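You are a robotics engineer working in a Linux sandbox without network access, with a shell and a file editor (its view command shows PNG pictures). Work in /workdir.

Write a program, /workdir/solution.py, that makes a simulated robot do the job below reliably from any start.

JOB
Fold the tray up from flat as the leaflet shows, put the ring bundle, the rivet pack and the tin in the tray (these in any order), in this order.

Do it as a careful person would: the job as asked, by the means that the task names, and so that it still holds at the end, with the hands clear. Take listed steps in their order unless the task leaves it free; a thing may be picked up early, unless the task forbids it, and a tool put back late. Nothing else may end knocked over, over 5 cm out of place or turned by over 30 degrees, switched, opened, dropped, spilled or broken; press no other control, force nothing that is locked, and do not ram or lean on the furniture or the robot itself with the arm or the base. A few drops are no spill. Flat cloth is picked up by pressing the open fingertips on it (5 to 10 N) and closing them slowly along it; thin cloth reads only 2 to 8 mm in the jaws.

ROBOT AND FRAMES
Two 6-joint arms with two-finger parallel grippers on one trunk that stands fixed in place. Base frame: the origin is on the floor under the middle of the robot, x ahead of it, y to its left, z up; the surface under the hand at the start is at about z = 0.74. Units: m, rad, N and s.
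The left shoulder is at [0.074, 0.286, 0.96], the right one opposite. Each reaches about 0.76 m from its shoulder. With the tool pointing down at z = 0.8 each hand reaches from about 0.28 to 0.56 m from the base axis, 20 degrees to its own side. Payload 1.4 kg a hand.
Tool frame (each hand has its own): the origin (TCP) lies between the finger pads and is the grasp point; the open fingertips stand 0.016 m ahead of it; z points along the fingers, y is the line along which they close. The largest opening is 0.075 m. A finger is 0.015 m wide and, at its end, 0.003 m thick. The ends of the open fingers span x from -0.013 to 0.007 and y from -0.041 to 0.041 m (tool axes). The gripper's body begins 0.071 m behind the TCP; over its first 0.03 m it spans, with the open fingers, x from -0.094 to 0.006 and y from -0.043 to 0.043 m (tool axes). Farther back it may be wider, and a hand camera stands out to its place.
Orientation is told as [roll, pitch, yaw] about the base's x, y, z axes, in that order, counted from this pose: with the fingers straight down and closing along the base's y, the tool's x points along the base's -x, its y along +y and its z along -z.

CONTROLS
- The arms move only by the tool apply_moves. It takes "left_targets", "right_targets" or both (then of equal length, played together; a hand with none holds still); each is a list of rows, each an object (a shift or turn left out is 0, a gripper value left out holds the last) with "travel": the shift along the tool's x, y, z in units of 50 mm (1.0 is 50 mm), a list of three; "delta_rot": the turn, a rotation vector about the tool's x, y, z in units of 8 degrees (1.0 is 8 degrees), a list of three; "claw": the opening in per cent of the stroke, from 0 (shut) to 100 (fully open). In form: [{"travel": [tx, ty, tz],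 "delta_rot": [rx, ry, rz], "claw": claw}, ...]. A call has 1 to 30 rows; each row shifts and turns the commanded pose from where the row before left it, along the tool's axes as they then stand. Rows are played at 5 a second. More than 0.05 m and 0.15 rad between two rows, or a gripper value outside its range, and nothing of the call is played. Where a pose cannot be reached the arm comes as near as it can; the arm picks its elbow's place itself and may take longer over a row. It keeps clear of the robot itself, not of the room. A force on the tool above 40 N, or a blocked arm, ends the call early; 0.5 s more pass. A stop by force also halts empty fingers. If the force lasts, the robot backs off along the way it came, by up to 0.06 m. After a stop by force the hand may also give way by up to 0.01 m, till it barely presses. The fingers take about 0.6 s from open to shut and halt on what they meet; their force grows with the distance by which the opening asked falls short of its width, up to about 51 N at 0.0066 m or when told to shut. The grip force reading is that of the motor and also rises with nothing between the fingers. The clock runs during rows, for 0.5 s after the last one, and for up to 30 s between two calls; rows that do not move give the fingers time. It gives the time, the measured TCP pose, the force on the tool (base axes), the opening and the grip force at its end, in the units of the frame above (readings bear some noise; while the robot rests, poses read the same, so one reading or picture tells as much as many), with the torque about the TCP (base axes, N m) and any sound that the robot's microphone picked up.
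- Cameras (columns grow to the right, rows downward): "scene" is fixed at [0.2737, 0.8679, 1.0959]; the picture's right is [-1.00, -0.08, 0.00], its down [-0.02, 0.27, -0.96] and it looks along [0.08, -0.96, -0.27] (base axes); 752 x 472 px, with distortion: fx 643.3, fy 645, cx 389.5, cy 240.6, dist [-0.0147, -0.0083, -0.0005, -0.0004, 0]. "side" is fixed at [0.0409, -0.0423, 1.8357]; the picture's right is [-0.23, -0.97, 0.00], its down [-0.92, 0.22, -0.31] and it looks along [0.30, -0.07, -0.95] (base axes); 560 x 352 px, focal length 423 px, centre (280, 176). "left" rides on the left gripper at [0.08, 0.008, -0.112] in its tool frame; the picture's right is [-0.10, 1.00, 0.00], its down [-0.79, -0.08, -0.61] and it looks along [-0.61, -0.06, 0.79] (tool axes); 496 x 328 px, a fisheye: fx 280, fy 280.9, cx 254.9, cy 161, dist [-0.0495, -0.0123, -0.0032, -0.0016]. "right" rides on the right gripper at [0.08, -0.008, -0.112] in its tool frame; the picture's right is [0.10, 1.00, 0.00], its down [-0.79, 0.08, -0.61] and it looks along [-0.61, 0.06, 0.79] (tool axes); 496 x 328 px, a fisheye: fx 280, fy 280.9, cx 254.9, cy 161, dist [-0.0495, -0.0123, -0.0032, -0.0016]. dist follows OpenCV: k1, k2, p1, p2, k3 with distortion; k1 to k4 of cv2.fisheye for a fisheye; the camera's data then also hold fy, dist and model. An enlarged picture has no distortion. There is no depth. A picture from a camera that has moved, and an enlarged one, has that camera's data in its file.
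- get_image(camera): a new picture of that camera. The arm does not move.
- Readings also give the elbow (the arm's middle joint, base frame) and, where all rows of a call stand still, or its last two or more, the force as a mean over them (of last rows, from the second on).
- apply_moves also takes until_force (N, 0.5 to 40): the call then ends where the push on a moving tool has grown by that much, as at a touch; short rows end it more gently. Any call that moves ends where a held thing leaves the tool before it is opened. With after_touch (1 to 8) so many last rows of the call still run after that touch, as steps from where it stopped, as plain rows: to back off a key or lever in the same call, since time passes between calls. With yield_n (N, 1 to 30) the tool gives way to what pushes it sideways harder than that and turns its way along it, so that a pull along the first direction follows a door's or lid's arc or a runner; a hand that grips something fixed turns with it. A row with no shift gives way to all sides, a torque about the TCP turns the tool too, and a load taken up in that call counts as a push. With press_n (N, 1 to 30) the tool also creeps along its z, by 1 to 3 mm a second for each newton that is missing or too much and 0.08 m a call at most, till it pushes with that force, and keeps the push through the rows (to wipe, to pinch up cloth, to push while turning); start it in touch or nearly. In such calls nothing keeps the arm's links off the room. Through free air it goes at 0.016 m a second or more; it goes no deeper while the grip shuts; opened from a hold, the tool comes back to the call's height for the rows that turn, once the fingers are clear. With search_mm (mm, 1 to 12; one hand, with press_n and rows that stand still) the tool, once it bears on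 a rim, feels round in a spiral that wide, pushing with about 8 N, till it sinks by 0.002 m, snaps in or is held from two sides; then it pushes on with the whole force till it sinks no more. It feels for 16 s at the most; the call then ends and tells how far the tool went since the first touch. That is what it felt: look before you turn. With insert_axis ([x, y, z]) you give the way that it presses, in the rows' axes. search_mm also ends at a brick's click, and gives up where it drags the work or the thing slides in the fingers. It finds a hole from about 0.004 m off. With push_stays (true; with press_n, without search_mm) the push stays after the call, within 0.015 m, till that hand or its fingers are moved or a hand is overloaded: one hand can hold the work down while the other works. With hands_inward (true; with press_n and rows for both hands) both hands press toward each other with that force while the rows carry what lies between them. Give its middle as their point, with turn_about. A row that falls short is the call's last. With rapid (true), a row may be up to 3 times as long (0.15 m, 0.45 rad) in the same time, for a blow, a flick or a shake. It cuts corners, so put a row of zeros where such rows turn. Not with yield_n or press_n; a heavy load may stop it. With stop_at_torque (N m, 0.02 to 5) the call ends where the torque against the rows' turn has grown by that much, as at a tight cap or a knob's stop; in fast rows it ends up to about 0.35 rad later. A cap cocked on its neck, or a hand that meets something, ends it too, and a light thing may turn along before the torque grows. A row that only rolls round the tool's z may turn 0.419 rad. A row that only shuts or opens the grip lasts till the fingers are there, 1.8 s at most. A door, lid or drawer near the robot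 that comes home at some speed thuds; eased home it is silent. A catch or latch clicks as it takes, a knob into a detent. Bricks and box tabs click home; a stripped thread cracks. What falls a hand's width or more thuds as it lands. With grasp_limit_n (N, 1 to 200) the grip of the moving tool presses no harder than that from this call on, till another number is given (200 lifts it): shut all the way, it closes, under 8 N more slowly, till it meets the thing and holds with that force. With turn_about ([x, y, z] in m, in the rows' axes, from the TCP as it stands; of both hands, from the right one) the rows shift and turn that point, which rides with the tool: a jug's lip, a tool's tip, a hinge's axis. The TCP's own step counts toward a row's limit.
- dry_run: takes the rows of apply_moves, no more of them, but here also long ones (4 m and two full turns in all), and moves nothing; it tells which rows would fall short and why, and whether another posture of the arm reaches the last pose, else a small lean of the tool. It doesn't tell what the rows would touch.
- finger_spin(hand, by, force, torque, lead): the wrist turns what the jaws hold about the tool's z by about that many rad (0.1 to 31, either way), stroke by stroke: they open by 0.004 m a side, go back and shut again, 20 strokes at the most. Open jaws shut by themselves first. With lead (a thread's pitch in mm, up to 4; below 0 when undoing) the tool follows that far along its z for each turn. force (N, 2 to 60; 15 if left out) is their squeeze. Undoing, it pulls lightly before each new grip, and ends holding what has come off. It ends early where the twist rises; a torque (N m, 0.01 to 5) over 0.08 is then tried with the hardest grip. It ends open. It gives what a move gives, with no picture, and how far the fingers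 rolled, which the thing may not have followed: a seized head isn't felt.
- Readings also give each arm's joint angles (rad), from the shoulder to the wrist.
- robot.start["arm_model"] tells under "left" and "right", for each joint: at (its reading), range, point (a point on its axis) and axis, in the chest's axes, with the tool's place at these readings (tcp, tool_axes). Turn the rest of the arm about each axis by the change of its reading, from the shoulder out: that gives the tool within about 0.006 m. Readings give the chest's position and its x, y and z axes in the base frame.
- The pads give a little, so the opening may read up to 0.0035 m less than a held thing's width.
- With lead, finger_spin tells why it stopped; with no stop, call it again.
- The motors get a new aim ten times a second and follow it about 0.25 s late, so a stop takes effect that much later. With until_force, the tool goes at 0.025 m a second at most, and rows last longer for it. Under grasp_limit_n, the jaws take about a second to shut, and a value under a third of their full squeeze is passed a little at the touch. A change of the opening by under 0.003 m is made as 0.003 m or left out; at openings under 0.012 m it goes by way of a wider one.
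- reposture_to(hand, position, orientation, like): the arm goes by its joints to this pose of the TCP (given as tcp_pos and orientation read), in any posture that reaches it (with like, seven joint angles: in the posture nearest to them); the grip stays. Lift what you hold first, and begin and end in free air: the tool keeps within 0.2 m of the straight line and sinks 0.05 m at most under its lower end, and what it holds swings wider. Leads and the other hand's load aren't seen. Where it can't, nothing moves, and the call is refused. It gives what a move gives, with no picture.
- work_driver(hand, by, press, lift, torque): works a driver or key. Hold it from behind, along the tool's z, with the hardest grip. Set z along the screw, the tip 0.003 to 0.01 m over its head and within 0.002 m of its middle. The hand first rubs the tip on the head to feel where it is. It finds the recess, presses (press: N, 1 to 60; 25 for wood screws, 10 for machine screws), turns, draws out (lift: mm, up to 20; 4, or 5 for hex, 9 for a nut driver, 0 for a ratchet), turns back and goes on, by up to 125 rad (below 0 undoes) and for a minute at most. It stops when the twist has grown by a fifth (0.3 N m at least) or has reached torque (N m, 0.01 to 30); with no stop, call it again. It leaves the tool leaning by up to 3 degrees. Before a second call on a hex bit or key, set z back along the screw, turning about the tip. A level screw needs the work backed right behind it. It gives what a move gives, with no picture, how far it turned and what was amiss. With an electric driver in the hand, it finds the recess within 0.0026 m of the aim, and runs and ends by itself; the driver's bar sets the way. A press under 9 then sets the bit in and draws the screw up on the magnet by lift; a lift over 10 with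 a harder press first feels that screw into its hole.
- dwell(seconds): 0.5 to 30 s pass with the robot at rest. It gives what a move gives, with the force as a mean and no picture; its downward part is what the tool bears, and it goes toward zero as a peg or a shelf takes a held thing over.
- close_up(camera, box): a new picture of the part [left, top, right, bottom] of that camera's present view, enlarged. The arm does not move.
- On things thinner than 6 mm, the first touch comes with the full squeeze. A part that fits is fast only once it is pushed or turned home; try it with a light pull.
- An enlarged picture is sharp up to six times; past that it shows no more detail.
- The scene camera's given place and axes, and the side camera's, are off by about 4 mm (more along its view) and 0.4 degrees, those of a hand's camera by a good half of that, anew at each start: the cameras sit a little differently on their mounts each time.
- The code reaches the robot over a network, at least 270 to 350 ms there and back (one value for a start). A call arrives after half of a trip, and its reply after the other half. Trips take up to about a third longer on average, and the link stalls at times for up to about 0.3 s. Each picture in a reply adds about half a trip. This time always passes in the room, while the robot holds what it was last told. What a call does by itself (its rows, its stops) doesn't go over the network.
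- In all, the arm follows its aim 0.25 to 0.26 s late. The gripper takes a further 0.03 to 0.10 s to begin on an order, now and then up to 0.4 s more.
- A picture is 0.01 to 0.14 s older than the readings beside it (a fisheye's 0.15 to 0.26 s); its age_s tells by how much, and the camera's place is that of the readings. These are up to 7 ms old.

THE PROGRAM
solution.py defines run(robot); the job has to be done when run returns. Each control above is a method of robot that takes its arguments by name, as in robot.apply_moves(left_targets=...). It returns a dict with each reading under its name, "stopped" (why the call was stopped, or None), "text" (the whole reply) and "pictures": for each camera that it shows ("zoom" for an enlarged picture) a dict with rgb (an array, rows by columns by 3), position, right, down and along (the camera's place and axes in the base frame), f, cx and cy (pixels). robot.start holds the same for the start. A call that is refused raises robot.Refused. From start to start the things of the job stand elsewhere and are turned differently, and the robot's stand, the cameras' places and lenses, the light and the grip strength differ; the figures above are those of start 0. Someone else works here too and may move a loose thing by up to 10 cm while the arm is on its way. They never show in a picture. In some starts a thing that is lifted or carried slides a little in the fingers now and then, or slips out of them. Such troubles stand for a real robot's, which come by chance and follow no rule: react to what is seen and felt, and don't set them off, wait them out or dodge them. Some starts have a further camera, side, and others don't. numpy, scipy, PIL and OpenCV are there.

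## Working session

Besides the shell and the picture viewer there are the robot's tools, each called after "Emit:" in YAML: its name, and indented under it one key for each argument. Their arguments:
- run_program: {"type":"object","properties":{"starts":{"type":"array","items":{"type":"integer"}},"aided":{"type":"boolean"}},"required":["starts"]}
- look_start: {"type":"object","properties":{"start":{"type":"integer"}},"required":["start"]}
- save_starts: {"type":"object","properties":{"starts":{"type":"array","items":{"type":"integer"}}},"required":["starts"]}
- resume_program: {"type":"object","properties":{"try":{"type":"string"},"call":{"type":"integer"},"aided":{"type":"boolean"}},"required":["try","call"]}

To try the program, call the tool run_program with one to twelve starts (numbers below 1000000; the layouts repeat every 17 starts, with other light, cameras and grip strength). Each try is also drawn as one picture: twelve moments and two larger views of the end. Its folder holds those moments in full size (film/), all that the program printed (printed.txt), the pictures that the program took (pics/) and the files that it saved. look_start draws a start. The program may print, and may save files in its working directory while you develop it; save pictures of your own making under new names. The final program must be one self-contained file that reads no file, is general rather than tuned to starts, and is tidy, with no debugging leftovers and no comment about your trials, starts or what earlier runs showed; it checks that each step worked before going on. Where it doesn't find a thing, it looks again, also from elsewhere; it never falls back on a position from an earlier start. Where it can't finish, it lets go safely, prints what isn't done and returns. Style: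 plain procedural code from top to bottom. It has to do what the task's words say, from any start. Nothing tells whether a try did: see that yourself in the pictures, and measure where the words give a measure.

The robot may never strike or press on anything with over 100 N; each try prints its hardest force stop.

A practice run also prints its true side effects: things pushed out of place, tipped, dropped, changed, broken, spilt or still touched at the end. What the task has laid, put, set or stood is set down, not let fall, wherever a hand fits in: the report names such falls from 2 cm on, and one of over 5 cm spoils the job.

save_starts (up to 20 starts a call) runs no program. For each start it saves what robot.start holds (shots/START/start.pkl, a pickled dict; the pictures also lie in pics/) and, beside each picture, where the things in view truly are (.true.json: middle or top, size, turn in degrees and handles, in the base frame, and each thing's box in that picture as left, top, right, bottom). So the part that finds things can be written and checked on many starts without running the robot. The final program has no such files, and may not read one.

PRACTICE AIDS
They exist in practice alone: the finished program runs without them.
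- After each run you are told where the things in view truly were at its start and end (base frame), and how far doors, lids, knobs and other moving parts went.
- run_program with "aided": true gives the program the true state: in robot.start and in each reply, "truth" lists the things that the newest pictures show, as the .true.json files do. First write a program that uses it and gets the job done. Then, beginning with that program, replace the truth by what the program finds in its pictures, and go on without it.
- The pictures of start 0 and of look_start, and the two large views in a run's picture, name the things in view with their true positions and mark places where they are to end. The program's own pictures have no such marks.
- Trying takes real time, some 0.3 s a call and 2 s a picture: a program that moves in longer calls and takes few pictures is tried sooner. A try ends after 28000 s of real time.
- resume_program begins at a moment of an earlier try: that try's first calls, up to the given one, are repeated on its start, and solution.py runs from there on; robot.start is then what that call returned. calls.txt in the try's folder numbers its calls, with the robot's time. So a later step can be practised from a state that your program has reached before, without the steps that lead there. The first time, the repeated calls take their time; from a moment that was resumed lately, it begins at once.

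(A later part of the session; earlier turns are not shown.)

Emit:
run_program:
  starts: [0,1,4,6,8,9,10,12,13,14,15,16]
  aided: true

```text
start 0: the program ran to its end; ended at 159 s after 86 calls; force stops 0; side effects: none; picture: runs/053_start0/film.png
truly, at the start (base frame, m): tray middle [0.313, -0.029, 0.741], turned 92.0 degrees; ring bundle middle [0.479, 0.303, 0.761], turned 171.0 degrees; tray inside top [0.309, -0.029, 0.742], turned 92.0 degrees; rivet pack middle [0.542, -0.419, 0.756], turned 128.0 degrees; tin middle [0.258, -0.441, 0.756], turned -117.0 degrees; tray right outer wall middle [0.308, 0.098, 0.741], turned to 0.0 degrees (shut 90.0, open 0.0); tray right back ear middle [0.218, 0.096, 0.741], turned to 0.0 degrees (shut 90.0, open 0.0); tray back wall middle [0.221, -0.032, 0.741], turned to 0.0 degrees (shut 90.0, open 0.0); tray right wall top middle [0.307, 0.126, 0.741], turned to 0.0 degrees (shut 90.0, open 0.0); tray right inner wall middle [0.306, 0.154, 0.741], turned to 0.0 degrees (shut 90.0, open 0.0); tray right front ear middle [0.399, 0.102, 0.741], turned to 0.0 degrees (shut 90.0, open 0.0); tray front wall middle [0.405, -0.026, 0.741], turned to 0.0 degrees (shut 90.0, open 0.0); tray left wall top middle [0.318, -0.184, 0.741], turned to 0.0 degrees (shut 90.0, open 0.0); tray left outer wall middle [0.317, -0.156, 0.741], turned to 0.0 degrees (shut 90.0, open 0.0); tray left inner wall middle [0.319, -0.212, 0.741], turned to 0.0 degrees (shut 90.0, open 0.0); tray left back ear middle [0.226, -0.16, 0.741], turned to 0.0 degrees (shut 90.0, open 0.0)
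truly, at the end (base frame, m): tray middle [0.333, -0.023, 0.741], turned 91.0 degrees; ring bundle middle [0.511, 0.286, 0.761], turned 167.0 degrees; tray inside top [0.329, -0.023, 0.742], turned 91.0 degrees; rivet pack middle [0.542, -0.419, 0.756], turned 128.0 degrees; tin middle [0.258, -0.441, 0.756], turned -117.0 degrees; tray left inner wall middle [0.336, -0.206, 0.741], turned to -0.0 degrees (shut 90.0, open 0.0); tray left wall top middle [0.335, -0.178, 0.741], turned to 0.1 degrees (shut 90.0, open 0.0); tray left back ear middle [0.244, -0.152, 0.741], turned to 0.0 degrees (shut 90.0, open 0.0); tray right inner wall middle [0.329, 0.16, 0.741], turned to -0.0 degrees (shut 90.0, open 0.0); tray left outer wall middle [0.335, -0.15, 0.741], turned to 0.0 degrees (shut 90.0, open 0.0); tray right wall top middle [0.33, 0.133, 0.741], turned to 0.1 degrees (shut 90.0, open 0.0); tray right back ear middle [0.24, 0.103, 0.741], turned to 0.0 degrees (shut 90.0, open 0.0); tray left front ear middle [0.425, -0.149, 0.741], turned to 0.0 degrees (shut 90.0, open 0.0); tray right outer wall middle [0.33, 0.104, 0.741], turned to 0.0 degrees (shut 90.0, open 0.0); tray right front ear middle [0.421, 0.107, 0.741], turned to 0.0 degrees (shut 90.0, open 0.0); pen holder middle [0.316, 0.645, 0.773], turned -90.0 degrees
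truly, parts that move: tray right outer wall turns from 90 (shut) to 0 (open) degrees: 0 at the start, 0 to 0 on the way, 0 at the end; tray right back ear turns from 90 (shut) to 0 (open) degrees: 0 at the start, 0 to 0 on the way, 0 at the end; tray back wall turns from 90 (shut) to 0 (open) degrees: 0 at the start, 0 to 0 on the way, 0 at the end; tray right wall top turns from 90 (shut) to 0 (open) degrees: 0 at the start, 0 to 0.1 on the way, 0.1 at the end; tray right inner wall turns from 90 (shut) to 0 (open) degrees: 0 at the start, 0 to 0 on the way, -0 at the end; tray right front ear turns from 90 (shut) to 0 (open) degrees: 0 at the start, 0 to 0 on the way, 0 at the end; tray front wall turns from 90 (shut) to 0 (open) degrees: 0 at the start, 0 to 0 on the way, 0 at the end; tray left wall top turns from 90 (shut) to 0 (open) degrees: 0 at the start, 0 to 0.1 on the way, 0.1 at the end
Trouble as I raise a long wall: out of reach
Trouble as I raise a long wall: out of reach
Trouble as I raise a long wall: out of reach
Stopped: could not raise a long wall. Not done: fold the tray; put the ring bundle in the tray; put the rivet pack in the tray; put the tin in the tray.

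start 1: the program ran to its end; ended at 261 s after 140 calls; force stops 0; side effects: none; picture: runs/053_start1/film.png
truly, at the start (base frame, m): tray middle [0.395, 0.091, 0.741], turned 118.0 degrees; ring bundle middle [0.419, 0.379, 0.761], turned 173.0 degrees; tray inside top [0.392, 0.089, 0.742], turned 118.0 degrees; rivet pack middle [0.382, -0.312, 0.756], turned -29.0 degrees; tin middle [0.522, -0.186, 0.756], turned 120.0 degrees; tray right back ear middle [0.256, 0.162, 0.741], turned to 0.0 degrees (shut 90.0, open 0.0); tray right outer wall middle [0.336, 0.203, 0.741], turned to 0.0 degrees (shut 90.0, open 0.0); tray right wall top middle [0.323, 0.229, 0.741], turned to 0.0 degrees (shut 90.0, open 0.0); tray right inner wall middle [0.31, 0.253, 0.741], turned to 0.0 degrees (shut 90.0, open 0.0); tray back wall middle [0.314, 0.048, 0.741], turned to 0.0 degrees (shut 90.0, open 0.0); tray right front ear middle [0.416, 0.246, 0.741], turned to 0.0 degrees (shut 90.0, open 0.0); tray left back ear middle [0.375, -0.064, 0.741], turned to 0.0 degrees (shut 90.0, open 0.0); tray front wall middle [0.477, 0.134, 0.741], turned to 0.0 degrees (shut 90.0, open 0.0); tray left outer wall middle [0.454, -0.021, 0.741], turned to 0.0 degrees (shut 90.0, open 0.0); tray left wall top middle [0.468, -0.046, 0.741], turned to 0.0 degrees (shut 90.0, open 0.0); tray left inner wall middle [0.481, -0.071, 0.741], turned to 0.0 degrees (shut 90.0, open 0.0)
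truly, at the end (base frame, m): tray middle [0.358, 0.009, 0.741], turned 92.0 degrees; ring bundle middle [0.419, 0.379, 0.761], turned 173.0 degrees; tray inside top [0.354, 0.009, 0.742], turned 92.0 degrees; rivet pack middle [0.299, -0.341, 0.756], turned -28.0 degrees; tin middle [0.512, -0.29, 0.756], turned 120.0 degrees; tray right back ear middle [0.263, 0.134, 0.741], turned to 0.0 degrees (shut 90.0, open 0.0); tray left back ear middle [0.271, -0.122, 0.741], turned to 0.0 degrees (shut 90.0, open 0.0); tray right outer wall middle [0.354, 0.136, 0.741], turned to -0.0 degrees (shut 90.0, open 0.0); tray left outer wall middle [0.361, -0.118, 0.741], turned to -0.0 degrees (shut 90.0, open 0.0); tray right wall top middle [0.353, 0.164, 0.741], turned to 0.2 degrees (shut 90.0, open 0.0); tray left wall top middle [0.362, -0.146, 0.741], turned to 0.2 degrees (shut 90.0, open 0.0); tray right inner wall middle [0.352, 0.192, 0.741], turned to -0.0 degrees (shut 90.0, open 0.0); tray left inner wall middle [0.363, -0.174, 0.741], turned to -0.0 degrees (shut 90.0, open 0.0); tray back wall middle [0.266, 0.006, 0.741], turned to 0.0 degrees (shut 90.0, open 0.0); tray right front ear middle [0.444, 0.139, 0.741], turned to 0.0 degrees (shut 90.0, open 0.0); tray left front ear middle [0.452, -0.116, 0.741], turned to 0.0 degrees (shut 90.0, open 0.0)
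truly, parts that move: tray right back ear turns from 90 (shut) to 0 (open) degrees: 0 at the start, 0 to 0 on the way, 0 at the end; tray right outer wall turns from 90 (shut) to 0 (open) degrees: 0 at the start, 0 to 0 on the way, -0 at the end; tray right wall top turns from 90 (shut) to 0 (open) degrees: 0 at the start, 0 to 0.2 on the way, 0.2 at the end; tray right inner wall turns from 90 (shut) to 0 (open) degrees: 0 at the start, 0 to 0 on the way, -0 at the end; tray back wall turns from 90 (shut) to 0 (open) degrees: 0 at the start, 0 to 0 on the way, 0 at the end; tray right front ear turns from 90 (shut) to 0 (open) degrees: 0 at the start, 0 to 0 on the way, 0 at the end; tray left back ear turns from 90 (shut) to 0 (open) degrees: 0 at the start, 0 to 0 on the way, 0 at the end; tray front wall turns from 90 (shut) to 0 (open) degrees: 0 at the start, 0 to 0 on the way, 0 at the end
Trouble as I raise a long wall: out of reach
Trouble as I raise a long wall: out of reach

start 4: the program ran to its end; ended at 75 s after 44 calls; force stops 0; side effects: none; picture: runs/053_start4/film.png
truly, at the start (base frame, m): tray middle [0.308, -0.041, 0.741], turned -42.0 degrees; ring bundle middle [0.453, 0.22, 0.761], turned 24.0 degrees; tray inside top [0.311, -0.038, 0.742], turned -42.0 degrees; rivet pack middle [0.262, -0.243, 0.756], turned -176.0 degrees; tin middle [0.445, -0.281, 0.756], turned -51.0 degrees; tray right front ear middle [0.343, -0.194, 0.741], turned to 0.0 degrees (shut 90.0, open 0.0); tray left back ear middle [0.273, 0.111, 0.741], turned to 0.0 degrees (shut 90.0, open 0.0); tray left outer wall middle [0.213, 0.043, 0.741], turned to 0.0 degrees (shut 90.0, open 0.0); tray left wall top middle [0.192,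 0.062, 0.741], turned to 0.0 degrees (shut 90.0, open 0.0); tray left inner wall middle [0.171, 0.08, 0.741], turned to 0.0 degrees (shut 90.0, open 0.0); tray front wall middle [0.247, -0.11, 0.741], turned to 0.0 degrees (shut 90.0, open 0.0); tray right outer wall middle [0.403, -0.126, 0.741], turned to 0.0 degrees (shut 90.0, open 0.0); tray back wall middle [0.369, 0.027, 0.741], turned to 0.0 degrees (shut 90.0, open 0.0); tray right wall top middle [0.424, -0.145, 0.741], turned to 0.0 degrees (shut 90.0, open 0.0); tray right inner wall middle [0.445, -0.163, 0.741], turned to 0.0 degrees (shut 90.0, open 0.0); tray left front ear middle [0.152, -0.024, 0.741], turned to 0.0 degrees (shut 90.0, open 0.0)
truly, at the end (base frame, m): tray middle [0.308, -0.041, 0.741], turned -42.0 degrees; ring bundle middle [0.53, 0.237, 0.761], turned 24.0 degrees; tray inside top [0.311, -0.038, 0.742], turned -42.0 degrees; rivet pack middle [0.262, -0.243, 0.756], turned -176.0 degrees; tin middle [0.445, -0.281, 0.756], turned -51.0 degrees; tray right front ear middle [0.343, -0.194, 0.741], turned to 0.0 degrees (shut 90.0, open 0.0); tray left back ear middle [0.273, 0.111, 0.741], turned to 0.0 degrees (shut 90.0, open 0.0); tray right inner wall middle [0.445, -0.163, 0.741], turned to 0.0 degrees (shut 90.0, open 0.0); tray right wall top middle [0.424, -0.145, 0.741], turned to 0.0 degrees (shut 90.0, open 0.0); tray front wall middle [0.247, -0.11, 0.741], turned to 0.0 degrees (shut 90.0, open 0.0); tray right outer wall middle [0.403, -0.126, 0.741], turned to 0.0 degrees (shut 90.0, open 0.0); tray left inner wall middle [0.171, 0.08, 0.741], turned to 0.0 degrees (shut 90.0, open 0.0); tray left wall top middle [0.192, 0.062, 0.741], turned to 0.0 degrees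 (shut 90.0, open 0.0); tray left outer wall middle [0.213, 0.043, 0.741], turned to 0.0 degrees (shut 90.0, open 0.0); tray back wall middle [0.369, 0.027, 0.741], turned to 0.0 degrees (shut 90.0, open 0.0); tray right back ear middle [0.464, -0.059, 0.741], turned to 0.0 degrees (shut 90.0, open 0.0)
truly, parts that move: tray right front ear turns from 90 (shut) to 0 (open) degrees: 0 at the start, 0 to 0 on the way, 0 at the end; tray left back ear turns from 90 (shut) to 0 (open) degrees: 0 at the start, 0 to 0 on the way, 0 at the end; tray left outer wall turns from 90 (shut) to 0 (open) degrees: 0 at the start, 0 to 0 on the way, 0 at the end; tray left wall top turns from 90 (shut) to 0 (open) degrees: 0 at the start, 0 to 0 on the way, 0 at the end; tray left inner wall turns from 90 (shut) to 0 (open) degrees: 0 at the start, 0 to 0 on the way, 0 at the end; tray front wall turns from 90 (shut) to 0 (open) degrees: 0 at the start, 0 to 0 on the way, 0 at the end; tray right outer wall turns from 90 (shut) to 0 (open) degrees: 0 at the start, 0 to 0 on the way, 0 at the end; tray back wall turns from 90 (shut) to 0 (open) degrees: 0 at the start, 0 to 0 on the way, 0 at the end
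Trouble as I set the rivet pack aside: out of reach
Trouble as I set the rivet pack aside: out of reach
Trouble as I set the rivet pack aside: out of reach
Stopped: could not set the rivet pack aside. Not done: fold the tray; put the ring bundle in the tray; put the rivet pack in the tray; put the tin in the tray.

start 6: the program ran to its end; ended at 196 s after 99 calls; force stops 0; side effects: none; picture: runs/053_start6/film.png
truly, at the start (base frame, m): tray middle [0.487, 0.17, 0.741], turned -127.0 degrees; ring bundle middle [0.364, 0.379, 0.761], turned 74.0 degrees; tray inside top [0.49, 0.168, 0.742], turned -127.0 degrees; rivet pack middle [0.402, -0.166, 0.756], turned -155.0 degrees; tin middle [0.365, -0.28, 0.756], turned 141.0 degrees; tray front wall middle [0.413, 0.226, 0.741], turned to 0.0 degrees (shut 90.0, open 0.0); tray right front ear middle [0.337, 0.124, 0.741], turned to 0.0 degrees (shut 90.0, open 0.0); tray right inner wall middle [0.376, 0.025, 0.741], turned to 0.0 degrees (shut 90.0, open 0.0); tray right wall top middle [0.392, 0.047, 0.741], turned to 0.0 degrees (shut 90.0, open 0.0); tray left front ear middle [0.492, 0.327, 0.741], turned to 0.0 degrees (shut 90.0, open 0.0); tray right outer wall middle [0.41, 0.069, 0.741], turned to 0.0 degrees (shut 90.0, open 0.0); tray right back ear middle [0.481, 0.014, 0.741], turned to 0.0 degrees (shut 90.0, open 0.0); tray left outer wall middle [0.563, 0.271, 0.741], turned to 0.0 degrees (shut 90.0, open 0.0); tray left wall top middle [0.581, 0.294, 0.741], turned to 0.0 degrees (shut 90.0, open 0.0); tray back wall middle [0.56, 0.115, 0.741], turned to 0.0 degrees (shut 90.0, open 0.0); tray left inner wall middle [0.598, 0.316, 0.741], turned to 0.0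 degrees (shut 90.0, open 0.0)
truly, at the end (base frame, m): tray middle [0.378, -0.006, 0.741], turned -96.0 degrees; ring bundle middle [0.364, 0.379, 0.761], turned 74.0 degrees; tray inside top [0.382, -0.006, 0.742], turned -96.0 degrees; rivet pack middle [0.439, -0.366, 0.756], turned -155.0 degrees; tin middle [0.293, -0.354, 0.756], turned 141.0 degrees; tray left inner wall middle [0.397, 0.176, 0.741], turned to -0.0 degrees (shut 90.0, open 0.0); tray right inner wall middle [0.36, -0.188, 0.742], turned to -0.0 degrees (shut 90.0, open 0.0); tray left front ear middle [0.314, 0.129, 0.763], turned to 0.0 degrees (shut 90.0, open 0.0); tray left wall top middle [0.394, 0.149, 0.741], turned to 0.1 degrees (shut 90.0, open 0.0); tray right wall top middle [0.363, -0.16, 0.742], turned to 0.2 degrees (shut 90.0, open 0.0); tray left outer wall middle [0.391, 0.12, 0.741], turned to 0.0 degrees (shut 90.0, open 0.0); tray right outer wall middle [0.366, -0.132, 0.741], turned to 0.6 degrees (shut 90.0, open 0.0); tray right front ear middle [0.288, -0.125, 0.763], turned to 0.1 degrees (shut 90.0, open 0.0); tray right back ear middle [0.456, -0.142, 0.742], turned to 0.7 degrees (shut 90.0, open 0.0); tray left back ear middle [0.481, 0.112, 0.741], turned to 0.1 degrees (shut 90.0, open 0.0); tray front wall middle [0.3, 0.002, 0.764], turned to 61.4 degrees (shut 90.0, open 0.0)
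truly, parts that move: tray front wall turns from 90 (shut) to 0 (open) degrees: 0 at the start, 0 to 116.6 on the way, 61.4 at the end; tray right front ear turns from 90 (shut) to 0 (open) degrees: 0 at the start, 0 to 0.1 on the way, 0.1 at the end; tray right inner wall turns from 90 (shut) to 0 (open) degrees: 0 at the start, 0 to 0 on the way, -0 at the end; tray right wall top turns from 90 (shut) to 0 (open) degrees: 0 at the start, 0 to 0.2 on the way, 0.2 at the end; tray left front ear turns from 90 (shut) to 0 (open) degrees: 0 at the start, 0 to 0 on the way, 0 at the end; tray right outer wall turns from 90 (shut) to 0 (open) degrees: 0 at the start, 0 to 0.7 on the way, 0.6 at the end; tray right back ear turns from 90 (shut) to 0 (open) degrees: 0 at the start, 0 to 0.7 on the way, 0.7 at the end; tray left outer wall turns from 90 (shut) to 0 (open) degrees: 0 at the start, 0 to 0 on the way, 0 at the end

start 8: the program ran to its end; ended at 187 s after 90 calls; force stops 0; side effects: none; picture: runs/053_start8/film.png
truly, at the start (base frame, m): tray middle [0.48, -0.013, 0.741], turned 110.0 degrees; ring bundle middle [0.528, 0.342, 0.761], turned 106.0 degrees; tray inside top [0.476, -0.014, 0.742], turned 110.0 degrees; rivet pack middle [0.379, -0.35, 0.756], turned -60.0 degrees; tin middle [0.631, -0.267, 0.756], turned 141.0 degrees; tray right back ear middle [0.352, 0.077, 0.741], turned to 0.0 degrees (shut 90.0, open 0.0); tray left back ear middle [0.438, -0.164, 0.741], turned to 0.0 degrees (shut 90.0, open 0.0); tray right inner wall middle [0.418, 0.16, 0.741], turned to 0.0 degrees (shut 90.0, open 0.0); tray right wall top middle [0.428, 0.133, 0.741], turned to 0.0 degrees (shut 90.0, open 0.0); tray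 right outer wall middle [0.437, 0.107, 0.741], turned to 0.0 degrees (shut 90.0, open 0.0); tray back wall middle [0.393, -0.044, 0.741], turned to 0.0 degrees (shut 90.0, open 0.0); tray left outer wall middle [0.523, -0.132, 0.741], turned to 0.0 degrees (shut 90.0, open 0.0); tray left wall top middle [0.532, -0.159, 0.741], turned to 0.0 degrees (shut 90.0, open 0.0); tray left inner wall middle [0.542, -0.185, 0.741], turned to 0.0 degrees (shut 90.0, open 0.0); tray right front ear middle [0.522, 0.138, 0.741], turned to 0.0 degrees (shut 90.0, open 0.0); tray left front ear middle [0.608, -0.103, 0.741], turned to 0.0 degrees (shut 90.0, open 0.0)
truly, at the end (base frame, m): tray middle [0.427, -0.008, 0.741], turned 90.0 degrees; ring bundle middle [0.481, 0.379, 0.761], turned 105.0 degrees; tray inside top [0.423, -0.008, 0.742], turned 90.0 degrees; rivet pack middle [0.379, -0.35, 0.756], turned -60.0 degrees; tin middle [0.631, -0.267, 0.756], turned 141.0 degrees; tray right inner wall middle [0.428, 0.175, 0.741], turned to -0.0 degrees (shut 90.0, open 0.0); tray left inner wall middle [0.426, -0.191, 0.742], turned to -0.0 degrees (shut 90.0, open 0.0); tray left wall top middle [0.427, -0.163, 0.741], turned to 0.1 degrees (shut 90.0, open 0.0); tray right wall top middle [0.428, 0.147, 0.741], turned to 0.1 degrees (shut 90.0, open 0.0); tray left back ear middle [0.349, -0.135, 0.763], turned to 0.0 degrees (shut 90.0, open 0.0); tray right back ear middle [0.351, 0.12, 0.763], turned to 0.0 degrees (shut 90.0, open 0.0); tray left outer wall middle [0.427, -0.135, 0.741], turned to 0.4 degrees (shut 90.0, open 0.0); tray right outer wall middle [0.428, 0.119, 0.741], turned to 0.1 degrees (shut 90.0, open 0.0); tray right front ear middle [0.519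, 0.119, 0.741], turned to 0.0 degrees (shut 90.0, open 0.0); tray left front ear middle [0.517, -0.136, 0.741], turned to 0.4 degrees (shut 90.0, open 0.0); tray back wall middle [0.349, -0.008, 0.764], turned to 62.5 degrees (shut 90.0, open 0.0)
truly, parts that move: tray right back ear turns from 90 (shut) to 0 (open) degrees: 0 at the start, 0 to 0 on the way, 0 at the end; tray left back ear turns from 90 (shut) to 0 (open) degrees: 0 at the start, 0 to 0 on the way, 0 at the end; tray right inner wall turns from 90 (shut) to 0 (open) degrees: 0 at the start, 0 to 0 on the way, -0 at the end; tray right wall top turns from 90 (shut) to 0 (open) degrees: 0 at the start, 0 to 0.1 on the way, 0.1 at the end; tray right outer wall turns from 90 (shut) to 0 (open) degrees: 0 at the start, 0 to 0.1 on the way, 0.1 at the end; tray back wall turns from 90 (shut) to 0 (open) degrees: 0 at the start, 0 to 118.8 on the way, 62.5 at the end; tray left outer wall turns from 90 (shut) to 0 (open) degrees: 0 at the start, 0 to 0.4 on the way, 0.4 at the end; tray left wall top turns from 90 (shut) to 0 (open) degrees: 0 at the start, 0 to 0.1 on the way, 0.1 at the end

start 9: the program ran to its end; ended at 260 s after 139 calls; force stops 0; side effects: kit tray right side is still touched; kit tray left side is still touched; picture: runs/053_start9/film.png
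truly, at the start (base frame, m): tray middle [0.387, 0.049, 0.741], turned -114.0 degrees; ring bundle middle [0.23, 0.241, 0.761], turned 176.0 degrees; tray inside top [0.391, 0.048, 0.742], turned -114.0 degrees; rivet pack middle [0.498, -0.154, 0.756], turned -112.0 degrees; tin middle [0.339, -0.24, 0.756], turned 1.0 degrees; tray left front ear middle [0.358, 0.203, 0.741], turned to 0.0 degrees (shut 90.0, open 0.0); tray left outer wall middle [0.44, 0.165, 0.741], turned to 0.0 degrees (shut 90.0, open 0.0); tray left wall top middle [0.451, 0.191, 0.741], turned to 0.0 degrees (shut 90.0, open 0.0); tray front wall middle [0.303, 0.088, 0.741], turned to 0.0 degrees (shut 90.0, open 0.0); tray left inner wall middle [0.463, 0.216, 0.741], turned to 0.0 degrees (shut 90.0, open 0.0); tray right inner wall middle [0.311, -0.117, 0.741], turned to 0.0 degrees (shut 90.0, open 0.0); tray left back ear middle [0.522, 0.128, 0.741], turned to 0.0 degrees (shut 90.0, open 0.0); tray right wall top middle [0.323, -0.092, 0.741], turned to 0.0 degrees (shut 90.0, open 0.0); tray right front ear middle [0.252, -0.029, 0.741], turned to 0.0 degrees (shut 90.0, open 0.0); tray right outer wall middle [0.334, -0.066, 0.741], turned to 0.0 degrees (shut 90.0, open 0.0); tray back wall middle [0.471, 0.011, 0.741], turned to 0.0 degrees (shut 90.0, open 0.0)
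truly, at the end (base frame, m): tray middle [0.365, 0.012, 0.741], turned -87.0 degrees; ring bundle middle [0.23, 0.241, 0.761], turned 176.0 degrees; tray inside top [0.369, 0.012, 0.742], turned -87.0 degrees; rivet pack middle [0.54, -0.305, 0.756], turned -112.0 degrees; tin middle [0.293, -0.254, 0.756], turned 1.0 degrees; tray right outer wall middle [0.371, -0.115, 0.741], turned to -0.0 degrees (shut 90.0, open 0.0); tray left outer wall middle [0.36, 0.139, 0.741], turned to -0.0 degrees (shut 90.0, open 0.0); tray left wall top middle [0.358, 0.167, 0.741], turned to 0.2 degrees (shut 90.0, open 0.0); tray right wall top middle [0.372, -0.143, 0.741], turned to 0.2 degrees (shut 90.0, open 0.0); tray left inner wall middle [0.357, 0.195, 0.741], turned to -0.0 degrees (shut 90.0, open 0.0); tray right inner wall middle [0.373, -0.171, 0.741], turned to -0.0 degrees (shut 90.0, open 0.0); tray left front ear middle [0.269, 0.136, 0.741], turned to 0.0 degrees (shut 90.0, open 0.0); tray right front ear middle [0.28, -0.12, 0.741], turned to 0.0 degrees (shut 90.0, open 0.0); tray right back ear middle [0.461, -0.112, 0.741], turned to 0.0 degrees (shut 90.0, open 0.0); tray left back ear middle [0.45, 0.143, 0.741], turned to 0.0 degrees (shut 90.0, open 0.0); tray front wall middle [0.273, 0.008, 0.741], turned to 0.0 degrees (shut 90.0, open 0.0)
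truly, parts that move: tray left front ear turns from 90 (shut) to 0 (open) degrees: 0 at the start, 0 to 0 on the way, 0 at the end; tray left outer wall turns from 90 (shut) to 0 (open) degrees: 0 at the start, 0 to 0 on the way, -0 at the end; tray left wall top turns from 90 (shut) to 0 (open) degrees: 0 at the start, 0 to 0.2 on the way, 0.2 at the end; tray front wall turns from 90 (shut) to 0 (open) degrees: 0 at the start, 0 to 0 on the way, 0 at the end; tray left inner wall turns from 90 (shut) to 0 (open) degrees: 0 at the start, 0 to 0 on the way, -0 at the end; tray right inner wall turns from 90 (shut) to 0 (open) degrees: 0 at the start, 0 to 0 on the way, -0 at the end; tray left back ear turns from 90 (shut) to 0 (open) degrees: 0 at the start, 0 to 0 on the way, 0 at the end; tray right wall top turns from 90 (shut) to 0 (open) degrees: 0 at the start, 0 to 0.2 on the way, 0.2 at the end
Trouble as I raise a long wall: out of reach
Trouble as I raise a long wall: out of reach

start 10: the program ran to its end; ended at 238 s after 123 calls; force stops 0; side effects: none; picture: runs/053_start10/film.png
truly, at the start (base frame, m): tray middle [0.42, 0.131, 0.741], turned 117.0 degrees; ring bundle middle [0.539, 0.491, 0.761], turned -161.0 degrees; tray inside top [0.416, 0.129, 0.742], turned 117.0 degrees; rivet pack middle [0.412, -0.174, 0.756], turned 124.0 degrees; tin middle [0.261, -0.232, 0.756], turned 53.0 degrees; tray left back ear middle [0.396, -0.024, 0.741], turned to 0.0 degrees (shut 90.0, open 0.0); tray back wall middle [0.337, 0.089, 0.741], turned to 0.0 degrees (shut 90.0, open 0.0); tray right back ear middle [0.282, 0.204, 0.741], turned to 0.0 degrees (shut 90.0, open 0.0); tray right outer wall middle [0.363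, 0.244, 0.741], turned to 0.0 degrees (shut 90.0, open 0.0); tray right wall top middle [0.35, 0.27, 0.741], turned to 0.0 degrees (shut 90.0, open 0.0); tray right inner wall middle [0.338, 0.294, 0.741], turned to 0.0 degrees (shut 90.0, open 0.0); tray left outer wall middle [0.477, 0.017, 0.741], turned to 0.0 degrees (shut 90.0, open 0.0); tray left wall top middle [0.489, -0.008, 0.741], turned to 0.0 degrees (shut 90.0, open 0.0); tray left inner wall middle [0.502, -0.033, 0.741], turned to 0.0 degrees (shut 90.0, open 0.0); tray right front ear middle [0.444, 0.285, 0.741], turned to 0.0 degrees (shut 90.0, open 0.0); tray front wall middle [0.502, 0.172, 0.741], turned to 0.0 degrees (shut 90.0, open 0.0)
truly, at the end (base frame, m): tray middle [0.333, -0.024, 0.741], turned 94.0 degrees; ring bundle middle [0.539, 0.491, 0.761], turned -161.0 degrees; tray inside top [0.329, -0.024, 0.742], turned 94.0 degrees; rivet pack middle [0.415, -0.351, 0.756], turned 124.0 degrees; tin middle [0.259, -0.233, 0.756], turned 50.0 degrees; tray left inner wall middle [0.344, -0.207, 0.741], turned to -0.0 degrees (shut 90.0, open 0.0); tray left wall top middle [0.342, -0.179, 0.741], turned to 0.1 degrees (shut 90.0, open 0.0); tray left back ear middle [0.25, -0.157, 0.741], turned to 0.0 degrees (shut 90.0, open 0.0); tray left outer wall middle [0.341, -0.151, 0.741], turned to 0.0 degrees (shut 90.0, open 0.0); tray right inner wall middle [0.321, 0.159, 0.741], turned to -0.0 degrees (shut 90.0, open 0.0); tray right wall top middle [0.323, 0.131, 0.741], turned to 0.2 degrees (shut 90.0, open 0.0); tray left front ear middle [0.431, -0.146, 0.741], turned to 0.0 degrees (shut 90.0, open 0.0); tray right outer wall middle [0.325, 0.103, 0.741], turned to -0.0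 degrees (shut 90.0, open 0.0); tray right back ear middle [0.234, 0.098, 0.741], turned to 0.0 degrees (shut 90.0, open 0.0); tray right front ear middle [0.415, 0.109, 0.741], turned to 0.0 degrees (shut 90.0, open 0.0); tray back wall middle [0.241, -0.03, 0.741], turned to 0.0 degrees (shut 90.0, open 0.0)
truly, parts that move: tray left back ear turns from 90 (shut) to 0 (open) degrees: 0 at the start, 0 to 0 on the way, 0 at the end; tray back wall turns from 90 (shut) to 0 (open) degrees: 0 at the start, 0 to 0 on the way, 0 at the end; tray right back ear turns from 90 (shut) to 0 (open) degrees: 0 at the start, 0 to 0 on the way, 0 at the end; tray right outer wall turns from 90 (shut) to 0 (open) degrees: 0 at the start, 0 to 0 on the way, -0 at the end; tray right wall top turns from 90 (shut) to 0 (open) degrees: 0 at the start, 0 to 0.2 on the way, 0.2 at the end; tray right inner wall turns from 90 (shut) to 0 (open) degrees: 0 at the start, 0 to 0 on the way, -0 at the end; tray left outer wall turns from 90 (shut) to 0 (open) degrees: 0 at the start, 0 to 0.1 on the way, 0 at the end; tray left wall top turns from 90 (shut) to 0 (open) degrees: 0 at the start, 0 to 0.1 on the way, 0.1 at the end
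Trouble as I raise a long wall: out of reach
Trouble as I raise a long wall: out of reach
Trouble as I raise a long wall: out of reach
Stopped: could not raise a long wall. Not done: fold the tray; put the ring bundle in the tray; put the rivet pack in the tray; put the tin in the tray.

start 12: the program ran to its end; ended at 94 s after 47 calls; force stops 0; side effects: kit tray front is still touched; kit tray back is still touched; picture: runs/053_start12/film.png
truly, at the start (base frame, m): tray middle [0.388, 0.101, 0.741], turned 20.0 degrees; ring bundle middle [0.4, 0.445, 0.761], turned 48.0 degrees; tray inside top [0.386, 0.105, 0.742], turned 20.0 degrees; rivet pack middle [0.457, -0.263, 0.756], turned 93.0 degrees; tin middle [0.531, -0.059, 0.756], turned -35.0 degrees; tray back wall middle [0.357, 0.188, 0.741], turned to 0.0 degrees (shut 90.0, open 0.0); tray left back ear middle [0.237, 0.144, 0.741], turned to 0.0 degrees (shut 90.0, open 0.0); tray right back ear middle [0.477, 0.23, 0.741], turned to 0.0 degrees (shut 90.0, open 0.0); tray left outer wall middle [0.268, 0.059, 0.741], turned to 0.0 degrees (shut 90.0, open 0.0); tray left wall top middle [0.241, 0.049, 0.741], turned to 0.0 degrees (shut 90.0, open 0.0); tray right outer wall middle [0.507, 0.144, 0.741], turned to 0.0 degrees (shut 90.0, open 0.0); tray left inner wall middle [0.215, 0.04, 0.741], turned to 0.0 degrees (shut 90.0, open 0.0); tray right wall top middle [0.534, 0.154, 0.741], turned to 0.0 degrees (shut 90.0, open 0.0); tray front wall middle [0.419, 0.015, 0.741], turned to 0.0 degrees (shut 90.0, open 0.0); tray right inner wall middle [0.56, 0.163, 0.741], turned to 0.0 degrees (shut 90.0, open 0.0); tray left front ear middle [0.298, -0.027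, 0.741], turned to 0.0 degrees (shut 90.0, open 0.0)
truly, at the end (base frame, m): tray middle [0.376, 0.056, 0.741], turned 51.0 degrees; ring bundle middle [0.4, 0.445, 0.761], turned 48.0 degrees; tray inside top [0.372, 0.058, 0.742], turned 51.0 degrees; rivet pack middle [0.399, -0.354, 0.756], turned 93.0 degrees; tin middle [0.286, -0.26, 0.756], turned -35.0 degrees; tray back wall middle [0.304, 0.113, 0.741], turned to -0.0 degrees (shut 90.0, open 0.0); tray left front ear middle [0.366, -0.101, 0.741], turned to 0.0 degrees (shut 90.0, open 0.0); tray front wall middle [0.447, -0.002, 0.741], turned to -0.0 degrees (shut 90.0, open 0.0); tray right back ear middle [0.385, 0.212, 0.741], turned to 0.1 degrees (shut 90.0, open 0.0); tray left outer wall middle [0.296, -0.043, 0.741], turned to 0.0 degrees (shut 90.0, open 0.0); tray left wall top middle [0.278, -0.065, 0.741], turned to -0.0 degrees (shut 90.0, open 0.0); tray right outer wall middle [0.455, 0.155, 0.741], turned to 0.0 degrees (shut 90.0, open 0.0); tray left inner wall middle [0.261, -0.087, 0.741], turned to -0.0 degrees (shut 90.0, open 0.0); tray right wall top middle [0.473, 0.177, 0.741], turned to -0.0 degrees (shut 90.0, open 0.0); tray left back ear middle [0.225, 0.013, 0.741], turned to 0.1 degrees (shut 90.0, open 0.0); tray right inner wall middle [0.49, 0.198, 0.741], turned to -0.0 degrees (shut 90.0, open 0.0)
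truly, parts that move: tray back wall turns from 90 (shut) to 0 (open) degrees: 0 at the start, 0 to 0 on the way, -0 at the end; tray left back ear turns from 90 (shut) to 0 (open) degrees: 0 at the start, 0 to 0.1 on the way, 0.1 at the end; tray right back ear turns from 90 (shut) to 0 (open) degrees: 0 at the start, 0 to 0.1 on the way, 0.1 at the end; tray left outer wall turns from 90 (shut) to 0 (open) degrees: 0 at the start, 0 to 0 on the way, 0 at the end; tray left wall top turns from 90 (shut) to 0 (open) degrees: 0 at the start, 0 to 0 on the way, -0 at the end; tray right outer wall turns from 90 (shut) to 0 (open) degrees: 0 at the start, 0 to 0 on the way, 0 at the end; tray left inner wall turns from 90 (shut) to 0 (open) degrees: 0 at the start, 0 to 0 on the way, -0 at the end; tray right wall top turns from 90 (shut) to 0 (open) degrees: 0 at the start, 0 to 0 on the way, -0 at the end
Trouble as I bring the blank to the folding place: out of reach
Trouble as I bring the blank to the folding place: out of reach
Trouble as I bring the blank to the folding place: out of reach
Stopped: could not bring the blank to the folding place. Not done: fold the tray; put the ring bundle in the tray; put the rivet pack in the tray; put the tin in the tray.
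The hands could not be drawn right back: out of reach

start 13: the program ran to its end; ended at 211 s after 103 calls; force stops 0; side effects: none; picture: runs/053_start13/film.png
truly, at the start (base frame, m): tray middle [0.44, 0.003, 0.741], turned -91.0 degrees; ring bundle middle [0.335, 0.347, 0.761], turned -79.0 degrees; tray inside top [0.444, 0.003, 0.742], turned -91.0 degrees; rivet pack middle [0.609, -0.258, 0.756], turned -86.0 degrees; tin middle [0.34, -0.293, 0.756], turned 132.0 degrees; tray left front ear middle [0.351, 0.132, 0.741], turned to 0.0 degrees (shut 90.0, open 0.0); tray right front ear middle [0.347, -0.123, 0.741], turned to 0.0 degrees (shut 90.0, open 0.0); tray front wall middle [0.348, 0.004, 0.741], turned to 0.0 degrees (shut 90.0, open 0.0); tray left outer wall middle [0.442, 0.13, 0.741], turned to 0.0 degrees (shut 90.0, open 0.0); tray left wall top middle [0.442, 0.158, 0.741], turned to 0.0 degrees (shut 90.0, open 0.0); tray left inner wall middle [0.443, 0.186, 0.741], turned to 0.0 degrees (shut 90.0, open 0.0); tray right outer wall middle [0.438, -0.124, 0.741], turned to 0.0 degrees (shut 90.0, open 0.0); tray right wall top middle [0.437, -0.152, 0.741], turned to 0.0 degrees (shut 90.0, open 0.0); tray right inner wall middle [0.437, -0.18, 0.741], turned to 0.0 degrees (shut 90.0, open 0.0); tray left back ear middle [0.532, 0.129, 0.741], turned to 0.0 degrees (shut 90.0, open 0.0); tray back wall middle [0.532, 0.002, 0.741], turned to 0.0 degrees (shut 90.0, open 0.0)
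truly, at the end (base frame, m): tray middle [0.327, -0.023, 0.741], turned -90.0 degrees; ring bundle middle [0.419, 0.401, 0.761], turned -78.0 degrees; tray inside top [0.331, -0.023, 0.742], turned -90.0 degrees; rivet pack middle [0.609, -0.258, 0.756], turned -86.0 degrees; tin middle [0.423, -0.346, 0.756], turned 131.0 degrees; tray right inner wall middle [0.326, -0.206, 0.741], turned to -0.0 degrees (shut 90.0, open 0.0); tray right wall top middle [0.326, -0.178, 0.741], turned to 0.2 degrees (shut 90.0, open 0.0); tray left inner wall middle [0.329, 0.16, 0.741], turned to -0.0 degrees (shut 90.0, open 0.0); tray right front ear middle [0.236, -0.15, 0.741], turned to 0.0 degrees (shut 90.0, open 0.0); tray right outer wall middle [0.326, -0.15, 0.741], turned to 0.0 degrees (shut 90.0, open 0.0); tray left wall top middle [0.328, 0.132, 0.741], turned to 0.1 degrees (shut 90.0, open 0.0); tray left front ear middle [0.238, 0.105, 0.741], turned to 0.0 degrees (shut 90.0, open 0.0); tray left outer wall middle [0.328, 0.104, 0.741], turned to -0.0 degrees (shut 90.0, open 0.0); tray right back ear middle [0.417, -0.151, 0.741], turned to 0.0 degrees (shut 90.0, open 0.0); tray left back ear middle [0.419, 0.104, 0.741], turned to 0.0 degrees (shut 90.0, open 0.0); tray front wall middle [0.235, -0.022, 0.741], turned to 0.4 degrees (shut 90.0, open 0.0)
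truly, parts that move: tray left front ear turns from 90 (shut) to 0 (open) degrees: 0 at the start, 0 to 0 on the way, 0 at the end; tray right front ear turns from 90 (shut) to 0 (open) degrees: 0 at the start, 0 to 0 on the way, 0 at the end; tray front wall turns from 90 (shut) to 0 (open) degrees: 0 at the start, -0.1 to 0.4 on the way, 0.4 at the end; tray left outer wall turns from 90 (shut) to 0 (open) degrees: 0 at the start, 0 to 0 on the way, -0 at the end; tray left wall top turns from 90 (shut) to 0 (open) degrees: 0 at the start, 0 to 0.1 on the way, 0.1 at the end; tray left inner wall turns from 90 (shut) to 0 (open) degrees: 0 at the start, 0 to 0 on the way, -0 at the end; tray right outer wall turns from 90 (shut) to 0 (open) degrees: 0 at the start, 0 to 0 on the way, 0 at the end; tray right wall top turns from 90 (shut) to 0 (open) degrees: 0 at the start, 0 to 0.2 on the way, 0.2 at the end
Trouble as I raise a long wall: out of reach
Trouble as I raise a long wall: out of reach
Trouble as I raise a long wall: out of reach
Stopped: could not raise a long wall. Not done: fold the tray; put the ring bundle in the tray; put the rivet pack in the tray; put the tin in the tray.

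start 14: the program ran to its end; ended at 149 s after 80 calls; force stops 0; side effects: none; picture: runs/053_start14/film.png
truly, at the start (base frame, m): tray middle [0.437, 0.049, 0.741], turned 78.0 degrees; ring bundle middle [0.339, 0.39, 0.761], turned 65.0 degrees; tray inside top [0.433, 0.05, 0.742], turned 78.0 degrees; rivet pack middle [0.618, -0.022, 0.756], turned 107.0 degrees; tin middle [0.303, -0.169, 0.756], turned -164.0 degrees; tray right back ear middle [0.374, 0.192, 0.741], turned to 0.0 degrees (shut 90.0, open 0.0); tray right outer wall middle [0.462, 0.174, 0.741], turned to 0.0 degrees (shut 90.0, open 0.0); tray back wall middle [0.347, 0.068, 0.741], turned to 0.0 degrees (shut 90.0, open 0.0); tray right wall top middle [0.468, 0.201, 0.741], turned to 0.0 degrees (shut 90.0, open 0.0); tray right inner wall middle [0.474, 0.229, 0.741], turned to 0.0 degrees (shut 90.0, open 0.0); tray left back ear middle [0.323, -0.058, 0.741], turned to 0.0 degrees (shut 90.0, open 0.0); tray left wall top middle [0.406, -0.103, 0.741], turned to 0.0 degrees (shut 90.0, open 0.0); tray left inner wall middle [0.4, -0.13, 0.741], turned to 0.0 degrees (shut 90.0, open 0.0); tray left outer wall middle [0.412, -0.075, 0.741], turned to 0.0 degrees (shut 90.0, open 0.0); tray right front ear middle [0.551, 0.156, 0.741], turned to 0.0 degrees (shut 90.0, open 0.0); tray front wall middle [0.527, 0.031, 0.741], turned to 0.0 degrees (shut 90.0, open 0.0)
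truly, at the end (base frame, m): tray middle [0.374, 0.001, 0.741], turned 86.0 degrees; ring bundle middle [0.339, 0.39, 0.761], turned 65.0 degrees; tray inside top [0.37, 0.001, 0.742], turned 86.0 degrees; rivet pack middle [0.618, -0.022, 0.756], turned 107.0 degrees; tin middle [0.287, -0.325, 0.756], turned -164.0 degrees; tray right inner wall middle [0.389, 0.183, 0.741], turned to -0.0 degrees (shut 90.0, open 0.0); tray left inner wall middle [0.36, -0.182, 0.741], turned to 0.0 degrees (shut 90.0, open 0.0); tray right wall top middle [0.386, 0.155, 0.741], turned to 0.1 degrees (shut 90.0, open 0.0); tray left wall top middle [0.362, -0.154, 0.741], turned to 0.2 degrees (shut 90.0, open 0.0); tray right back ear middle [0.307, 0.134, 0.762], turned to 0.0 degrees (shut 90.0, open 0.0); tray right outer wall middle [0.384, 0.127, 0.741], turned to 0.2 degrees (shut 90.0, open 0.0); tray left outer wall middle [0.364, -0.126, 0.741], turned to 0.0 degrees (shut 90.0, open 0.0); tray left back ear middle [0.287, -0.121, 0.762], turned to 0.0 degrees (shut 90.0, open 0.0); tray left front ear middle [0.455, -0.134, 0.741], turned to 0.0 degrees (shut 90.0, open 0.0); tray right front ear middle [0.475, 0.121, 0.741], turned to 0.0 degrees (shut 90.0, open 0.0); tray back wall middle [0.296, 0.007, 0.764], turned to 60.8 degrees (shut 90.0, open 0.0)
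truly, parts that move: tray right back ear turns from 90 (shut) to 0 (open) degrees: 0 at the start, 0 to 0 on the way, 0 at the end; tray right outer wall turns from 90 (shut) to 0 (open) degrees: 0 at the start, 0 to 0.2 on the way, 0.2 at the end; tray back wall turns from 90 (shut) to 0 (open) degrees: 0 at the start, 0 to 117.7 on the way, 60.8 at the end; tray right wall top turns from 90 (shut) to 0 (open) degrees: 0 at the start, 0 to 0.1 on the way, 0.1 at the end; tray right inner wall turns from 90 (shut) to 0 (open) degrees: 0 at the start, 0 to 0 on the way, -0 at the end; tray left back ear turns from 90 (shut) to 0 (open) degrees: 0 at the start, 0 to 0 on the way, 0 at the end; tray left wall top turns from 90 (shut) to 0 (open) degrees: 0 at the start, 0 to 0.2 on the way, 0.2 at the end; tray left inner wall turns from 90 (shut) to 0 (open) degrees: 0 at the start, 0 to 0 on the way, 0 at the end

start 15: the program ran to its end; ended at 142 s after 77 calls; force stops 0; side effects: none; picture: runs/053_start15/film.png
truly, at the start (base frame, m): tray middle [0.317, -0.12, 0.741], turned -62.0 degrees; ring bundle middle [0.272, 0.271, 0.761], turned 23.0 degrees; tray inside top [0.32, -0.118, 0.742], turned -62.0 degrees; rivet pack middle [0.502, -0.309, 0.756], turned -29.0 degrees; tin middle [0.305, -0.348, 0.756], turned -127.0 degrees; tray left wall top middle [0.242, 0.017, 0.741], turned to 0.0 degrees (shut 90.0, open 0.0); tray left outer wall middle [0.256, -0.008, 0.741], turned to 0.0 degrees (shut 90.0, open 0.0); tray left inner wall middle [0.229, 0.041, 0.741], turned to 0.0 degrees (shut 90.0, open 0.0); tray left back ear middle [0.335, 0.036, 0.741], turned to 0.0 degrees (shut 90.0, open 0.0); tray left front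 ear middle [0.176, -0.051, 0.741], turned to 0.0 degrees (shut 90.0, open 0.0); tray back wall middle [0.397, -0.076, 0.741], turned to 0.0 degrees (shut 90.0, open 0.0); tray front wall middle [0.236, -0.164, 0.741], turned to 0.0 degrees (shut 90.0, open 0.0); tray right front ear middle [0.298, -0.275, 0.741], turned to 0.0 degrees (shut 90.0, open 0.0); tray right outer wall middle [0.377, -0.231, 0.741], turned to 0.0 degrees (shut 90.0, open 0.0); tray right wall top middle [0.391, -0.256, 0.741], turned to 0.0 degrees (shut 90.0, open 0.0); tray right inner wall middle [0.404, -0.281, 0.741], turned to 0.0 degrees (shut 90.0, open 0.0)
truly, at the end (base frame, m): tray middle [0.317, -0.12, 0.741], turned -62.0 degrees; ring bundle middle [0.272, 0.271, 0.761], turned 23.0 degrees; tray inside top [0.32, -0.118, 0.742], turned -62.0 degrees; rivet pack middle [0.437, -0.367, 0.756], turned -25.0 degrees; tin middle [0.263, -0.365, 0.756], turned -127.0 degrees; tray right front ear middle [0.298, -0.275, 0.741], turned to 0.0 degrees (shut 90.0, open 0.0); tray right wall top middle [0.391, -0.256, 0.741], turned to 0.0 degrees (shut 90.0, open 0.0); tray right inner wall middle [0.404, -0.281, 0.741], turned to 0.0 degrees (shut 90.0, open 0.0); tray right outer wall middle [0.377, -0.231, 0.741], turned to 0.0 degrees (shut 90.0, open 0.0); tray front wall middle [0.236, -0.164, 0.741], turned to 0.0 degrees (shut 90.0, open 0.0); tray right back ear middle [0.457, -0.189, 0.741], turned to 0.0 degrees (shut 90.0, open 0.0); tray back wall middle [0.397, -0.076, 0.741], turned to 0.0 degrees (shut 90.0, open 0.0); tray left inner wall middle [0.229, 0.041, 0.741], turned to 0.0 degrees (shut 90.0, open 0.0); tray left front ear middle [0.176, -0.051, 0.741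], turned to 0.0 degrees (shut 90.0, open 0.0); tray left back ear middle [0.335, 0.036, 0.741], turned to 0.0 degrees (shut 90.0, open 0.0); tray left wall top middle [0.242, 0.017, 0.741], turned to 0.0 degrees (shut 90.0, open 0.0)
truly, parts that move: tray left wall top turns from 90 (shut) to 0 (open) degrees: 0 at the start, 0 to 0 on the way, 0 at the end; tray left outer wall turns from 90 (shut) to 0 (open) degrees: 0 at the start, 0 to 0 on the way, 0 at the end; tray left inner wall turns from 90 (shut) to 0 (open) degrees: 0 at the start, 0 to 0 on the way, 0 at the end; tray left back ear turns from 90 (shut) to 0 (open) degrees: 0 at the start, 0 to 0 on the way, 0 at the end; tray left front ear turns from 90 (shut) to 0 (open) degrees: 0 at the start, 0 to 0 on the way, 0 at the end; tray back wall turns from 90 (shut) to 0 (open) degrees: 0 at the start, 0 to 0 on the way, 0 at the end; tray front wall turns from 90 (shut) to 0 (open) degrees: 0 at the start, 0 to 0 on the way, 0 at the end; tray right front ear turns from 90 (shut) to 0 (open) degrees: 0 at the start, 0 to 0 on the way, 0 at the end
Trouble as I set the tin aside: out of reach
Trouble as I bring the blank to the folding place: out of reach
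Trouble as I bring the blank to the folding place: out of reach
Trouble as I bring the blank to the folding place: out of reach
Stopped: could not bring the blank to the folding place. Not done: fold the tray; put the ring bundle in the tray; put the rivet pack in the tray; put the tin in the tray.

start 16: the program ran to its end; ended at 207 s after 100 calls; force stops 0; side effects: none; picture: runs/053_start16/film.png
truly, at the start (base frame, m): tray middle [0.442, 0.181, 0.741], turned 88.0 degrees; ring bundle middle [0.541, 0.39, 0.761], turned -111.0 degrees; tray inside top [0.438, 0.181, 0.742], turned 88.0 degrees; rivet pack middle [0.568, -0.151, 0.756], turned -174.0 degrees; tin middle [0.478, -0.117, 0.756], turned 174.0 degrees; tray back wall middle [0.35, 0.184, 0.741], turned to 0.0 degrees (shut 90.0, open 0.0); tray left back ear middle [0.347, 0.057, 0.741], turned to 0.0 degrees (shut 90.0, open 0.0); tray right back ear middle [0.356, 0.312, 0.741], turned to 0.0 degrees (shut 90.0, open 0.0); tray left outer wall middle [0.438, 0.054, 0.741], turned to 0.0 degrees (shut 90.0, open 0.0); tray right outer wall middle [0.447, 0.308, 0.741], turned to 0.0 degrees (shut 90.0, open 0.0); tray left wall top middle [0.437, 0.026, 0.741], turned to 0.0 degrees (shut 90.0, open 0.0); tray right wall top middle [0.448, 0.336, 0.741], turned to 0.0 degrees (shut 90.0, open 0.0); tray left inner wall middle [0.436, -0.002, 0.741], turned to 0.0 degrees (shut 90.0, open 0.0); tray right inner wall middle [0.449, 0.364, 0.741], turned to 0.0 degrees (shut 90.0, open 0.0); tray front wall middle [0.534, 0.178, 0.741], turned to 0.0 degrees (shut 90.0, open 0.0); tray left front ear middle [0.528, 0.05, 0.741], turned to 0.0 degrees (shut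 90.0, open 0.0)
truly, at the end (base frame, m): tray middle [0.388, 0.004, 0.741], turned 87.0 degrees; ring bundle middle [0.503, 0.449, 0.761], turned -117.0 degrees; tray inside top [0.384, 0.004, 0.742], turned 87.0 degrees; rivet pack middle [0.524, -0.356, 0.756], turned -174.0 degrees; tin middle [0.406, -0.35, 0.756], turned 173.0 degrees; tray left inner wall middle [0.377, -0.179, 0.742], turned to -0.0 degrees (shut 90.0, open 0.0); tray right inner wall middle [0.398, 0.186, 0.741], turned to -0.0 degrees (shut 90.0, open 0.0); tray right back ear middle [0.318, 0.136, 0.763], turned to 0.0 degrees (shut 90.0, open 0.0); tray right wall top middle [0.397, 0.159, 0.741], turned to 0.1 degrees (shut 90.0, open 0.0); tray left wall top middle [0.378, -0.151, 0.741], turned to 0.1 degrees (shut 90.0, open 0.0); tray right outer wall middle [0.395, 0.13, 0.741], turned to 0.1 degrees (shut 90.0, open 0.0); tray left outer wall middle [0.38, -0.123, 0.741], turned to 0.3 degrees (shut 90.0, open 0.0); tray left back ear middle [0.303, -0.119, 0.763], turned to 0.2 degrees (shut 90.0, open 0.0); tray left front ear middle [0.47, -0.129, 0.741], turned to 0.4 degrees (shut 90.0, open 0.0); tray right front ear middle [0.485, 0.126, 0.741], turned to 0.0 degrees (shut 90.0, open 0.0); tray back wall middle [0.309, 0.008, 0.764], turned to 62.0 degrees (shut 90.0, open 0.0)
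truly, parts that move: tray back wall turns from 90 (shut) to 0 (open) degrees: 0 at the start, 0 to 118.2 on the way, 62 at the end; tray left back ear turns from 90 (shut) to 0 (open) degrees: 0 at the start, 0 to 0.2 on the way, 0.2 at the end; tray right back ear turns from 90 (shut) to 0 (open) degrees: 0 at the start, 0 to 0 on the way, 0 at the end; tray left outer wall turns from 90 (shut) to 0 (open) degrees: 0 at the start, 0 to 0.4 on the way, 0.3 at the end; tray right outer wall turns from 90 (shut) to 0 (open) degrees: 0 at the start, 0 to 0.1 on the way, 0.1 at the end; tray left wall top turns from 90 (shut) to 0 (open) degrees: 0 at the start, 0 to 0.1 on the way, 0.1 at the end; tray right wall top turns from 90 (shut) to 0 (open) degrees: 0 at the start, 0 to 0.1 on the way, 0.1 at the end; tray left inner wall turns from 90 (shut) to 0 (open) degrees: 0 at the start, 0 to 0 on the way, -0 at the end
```

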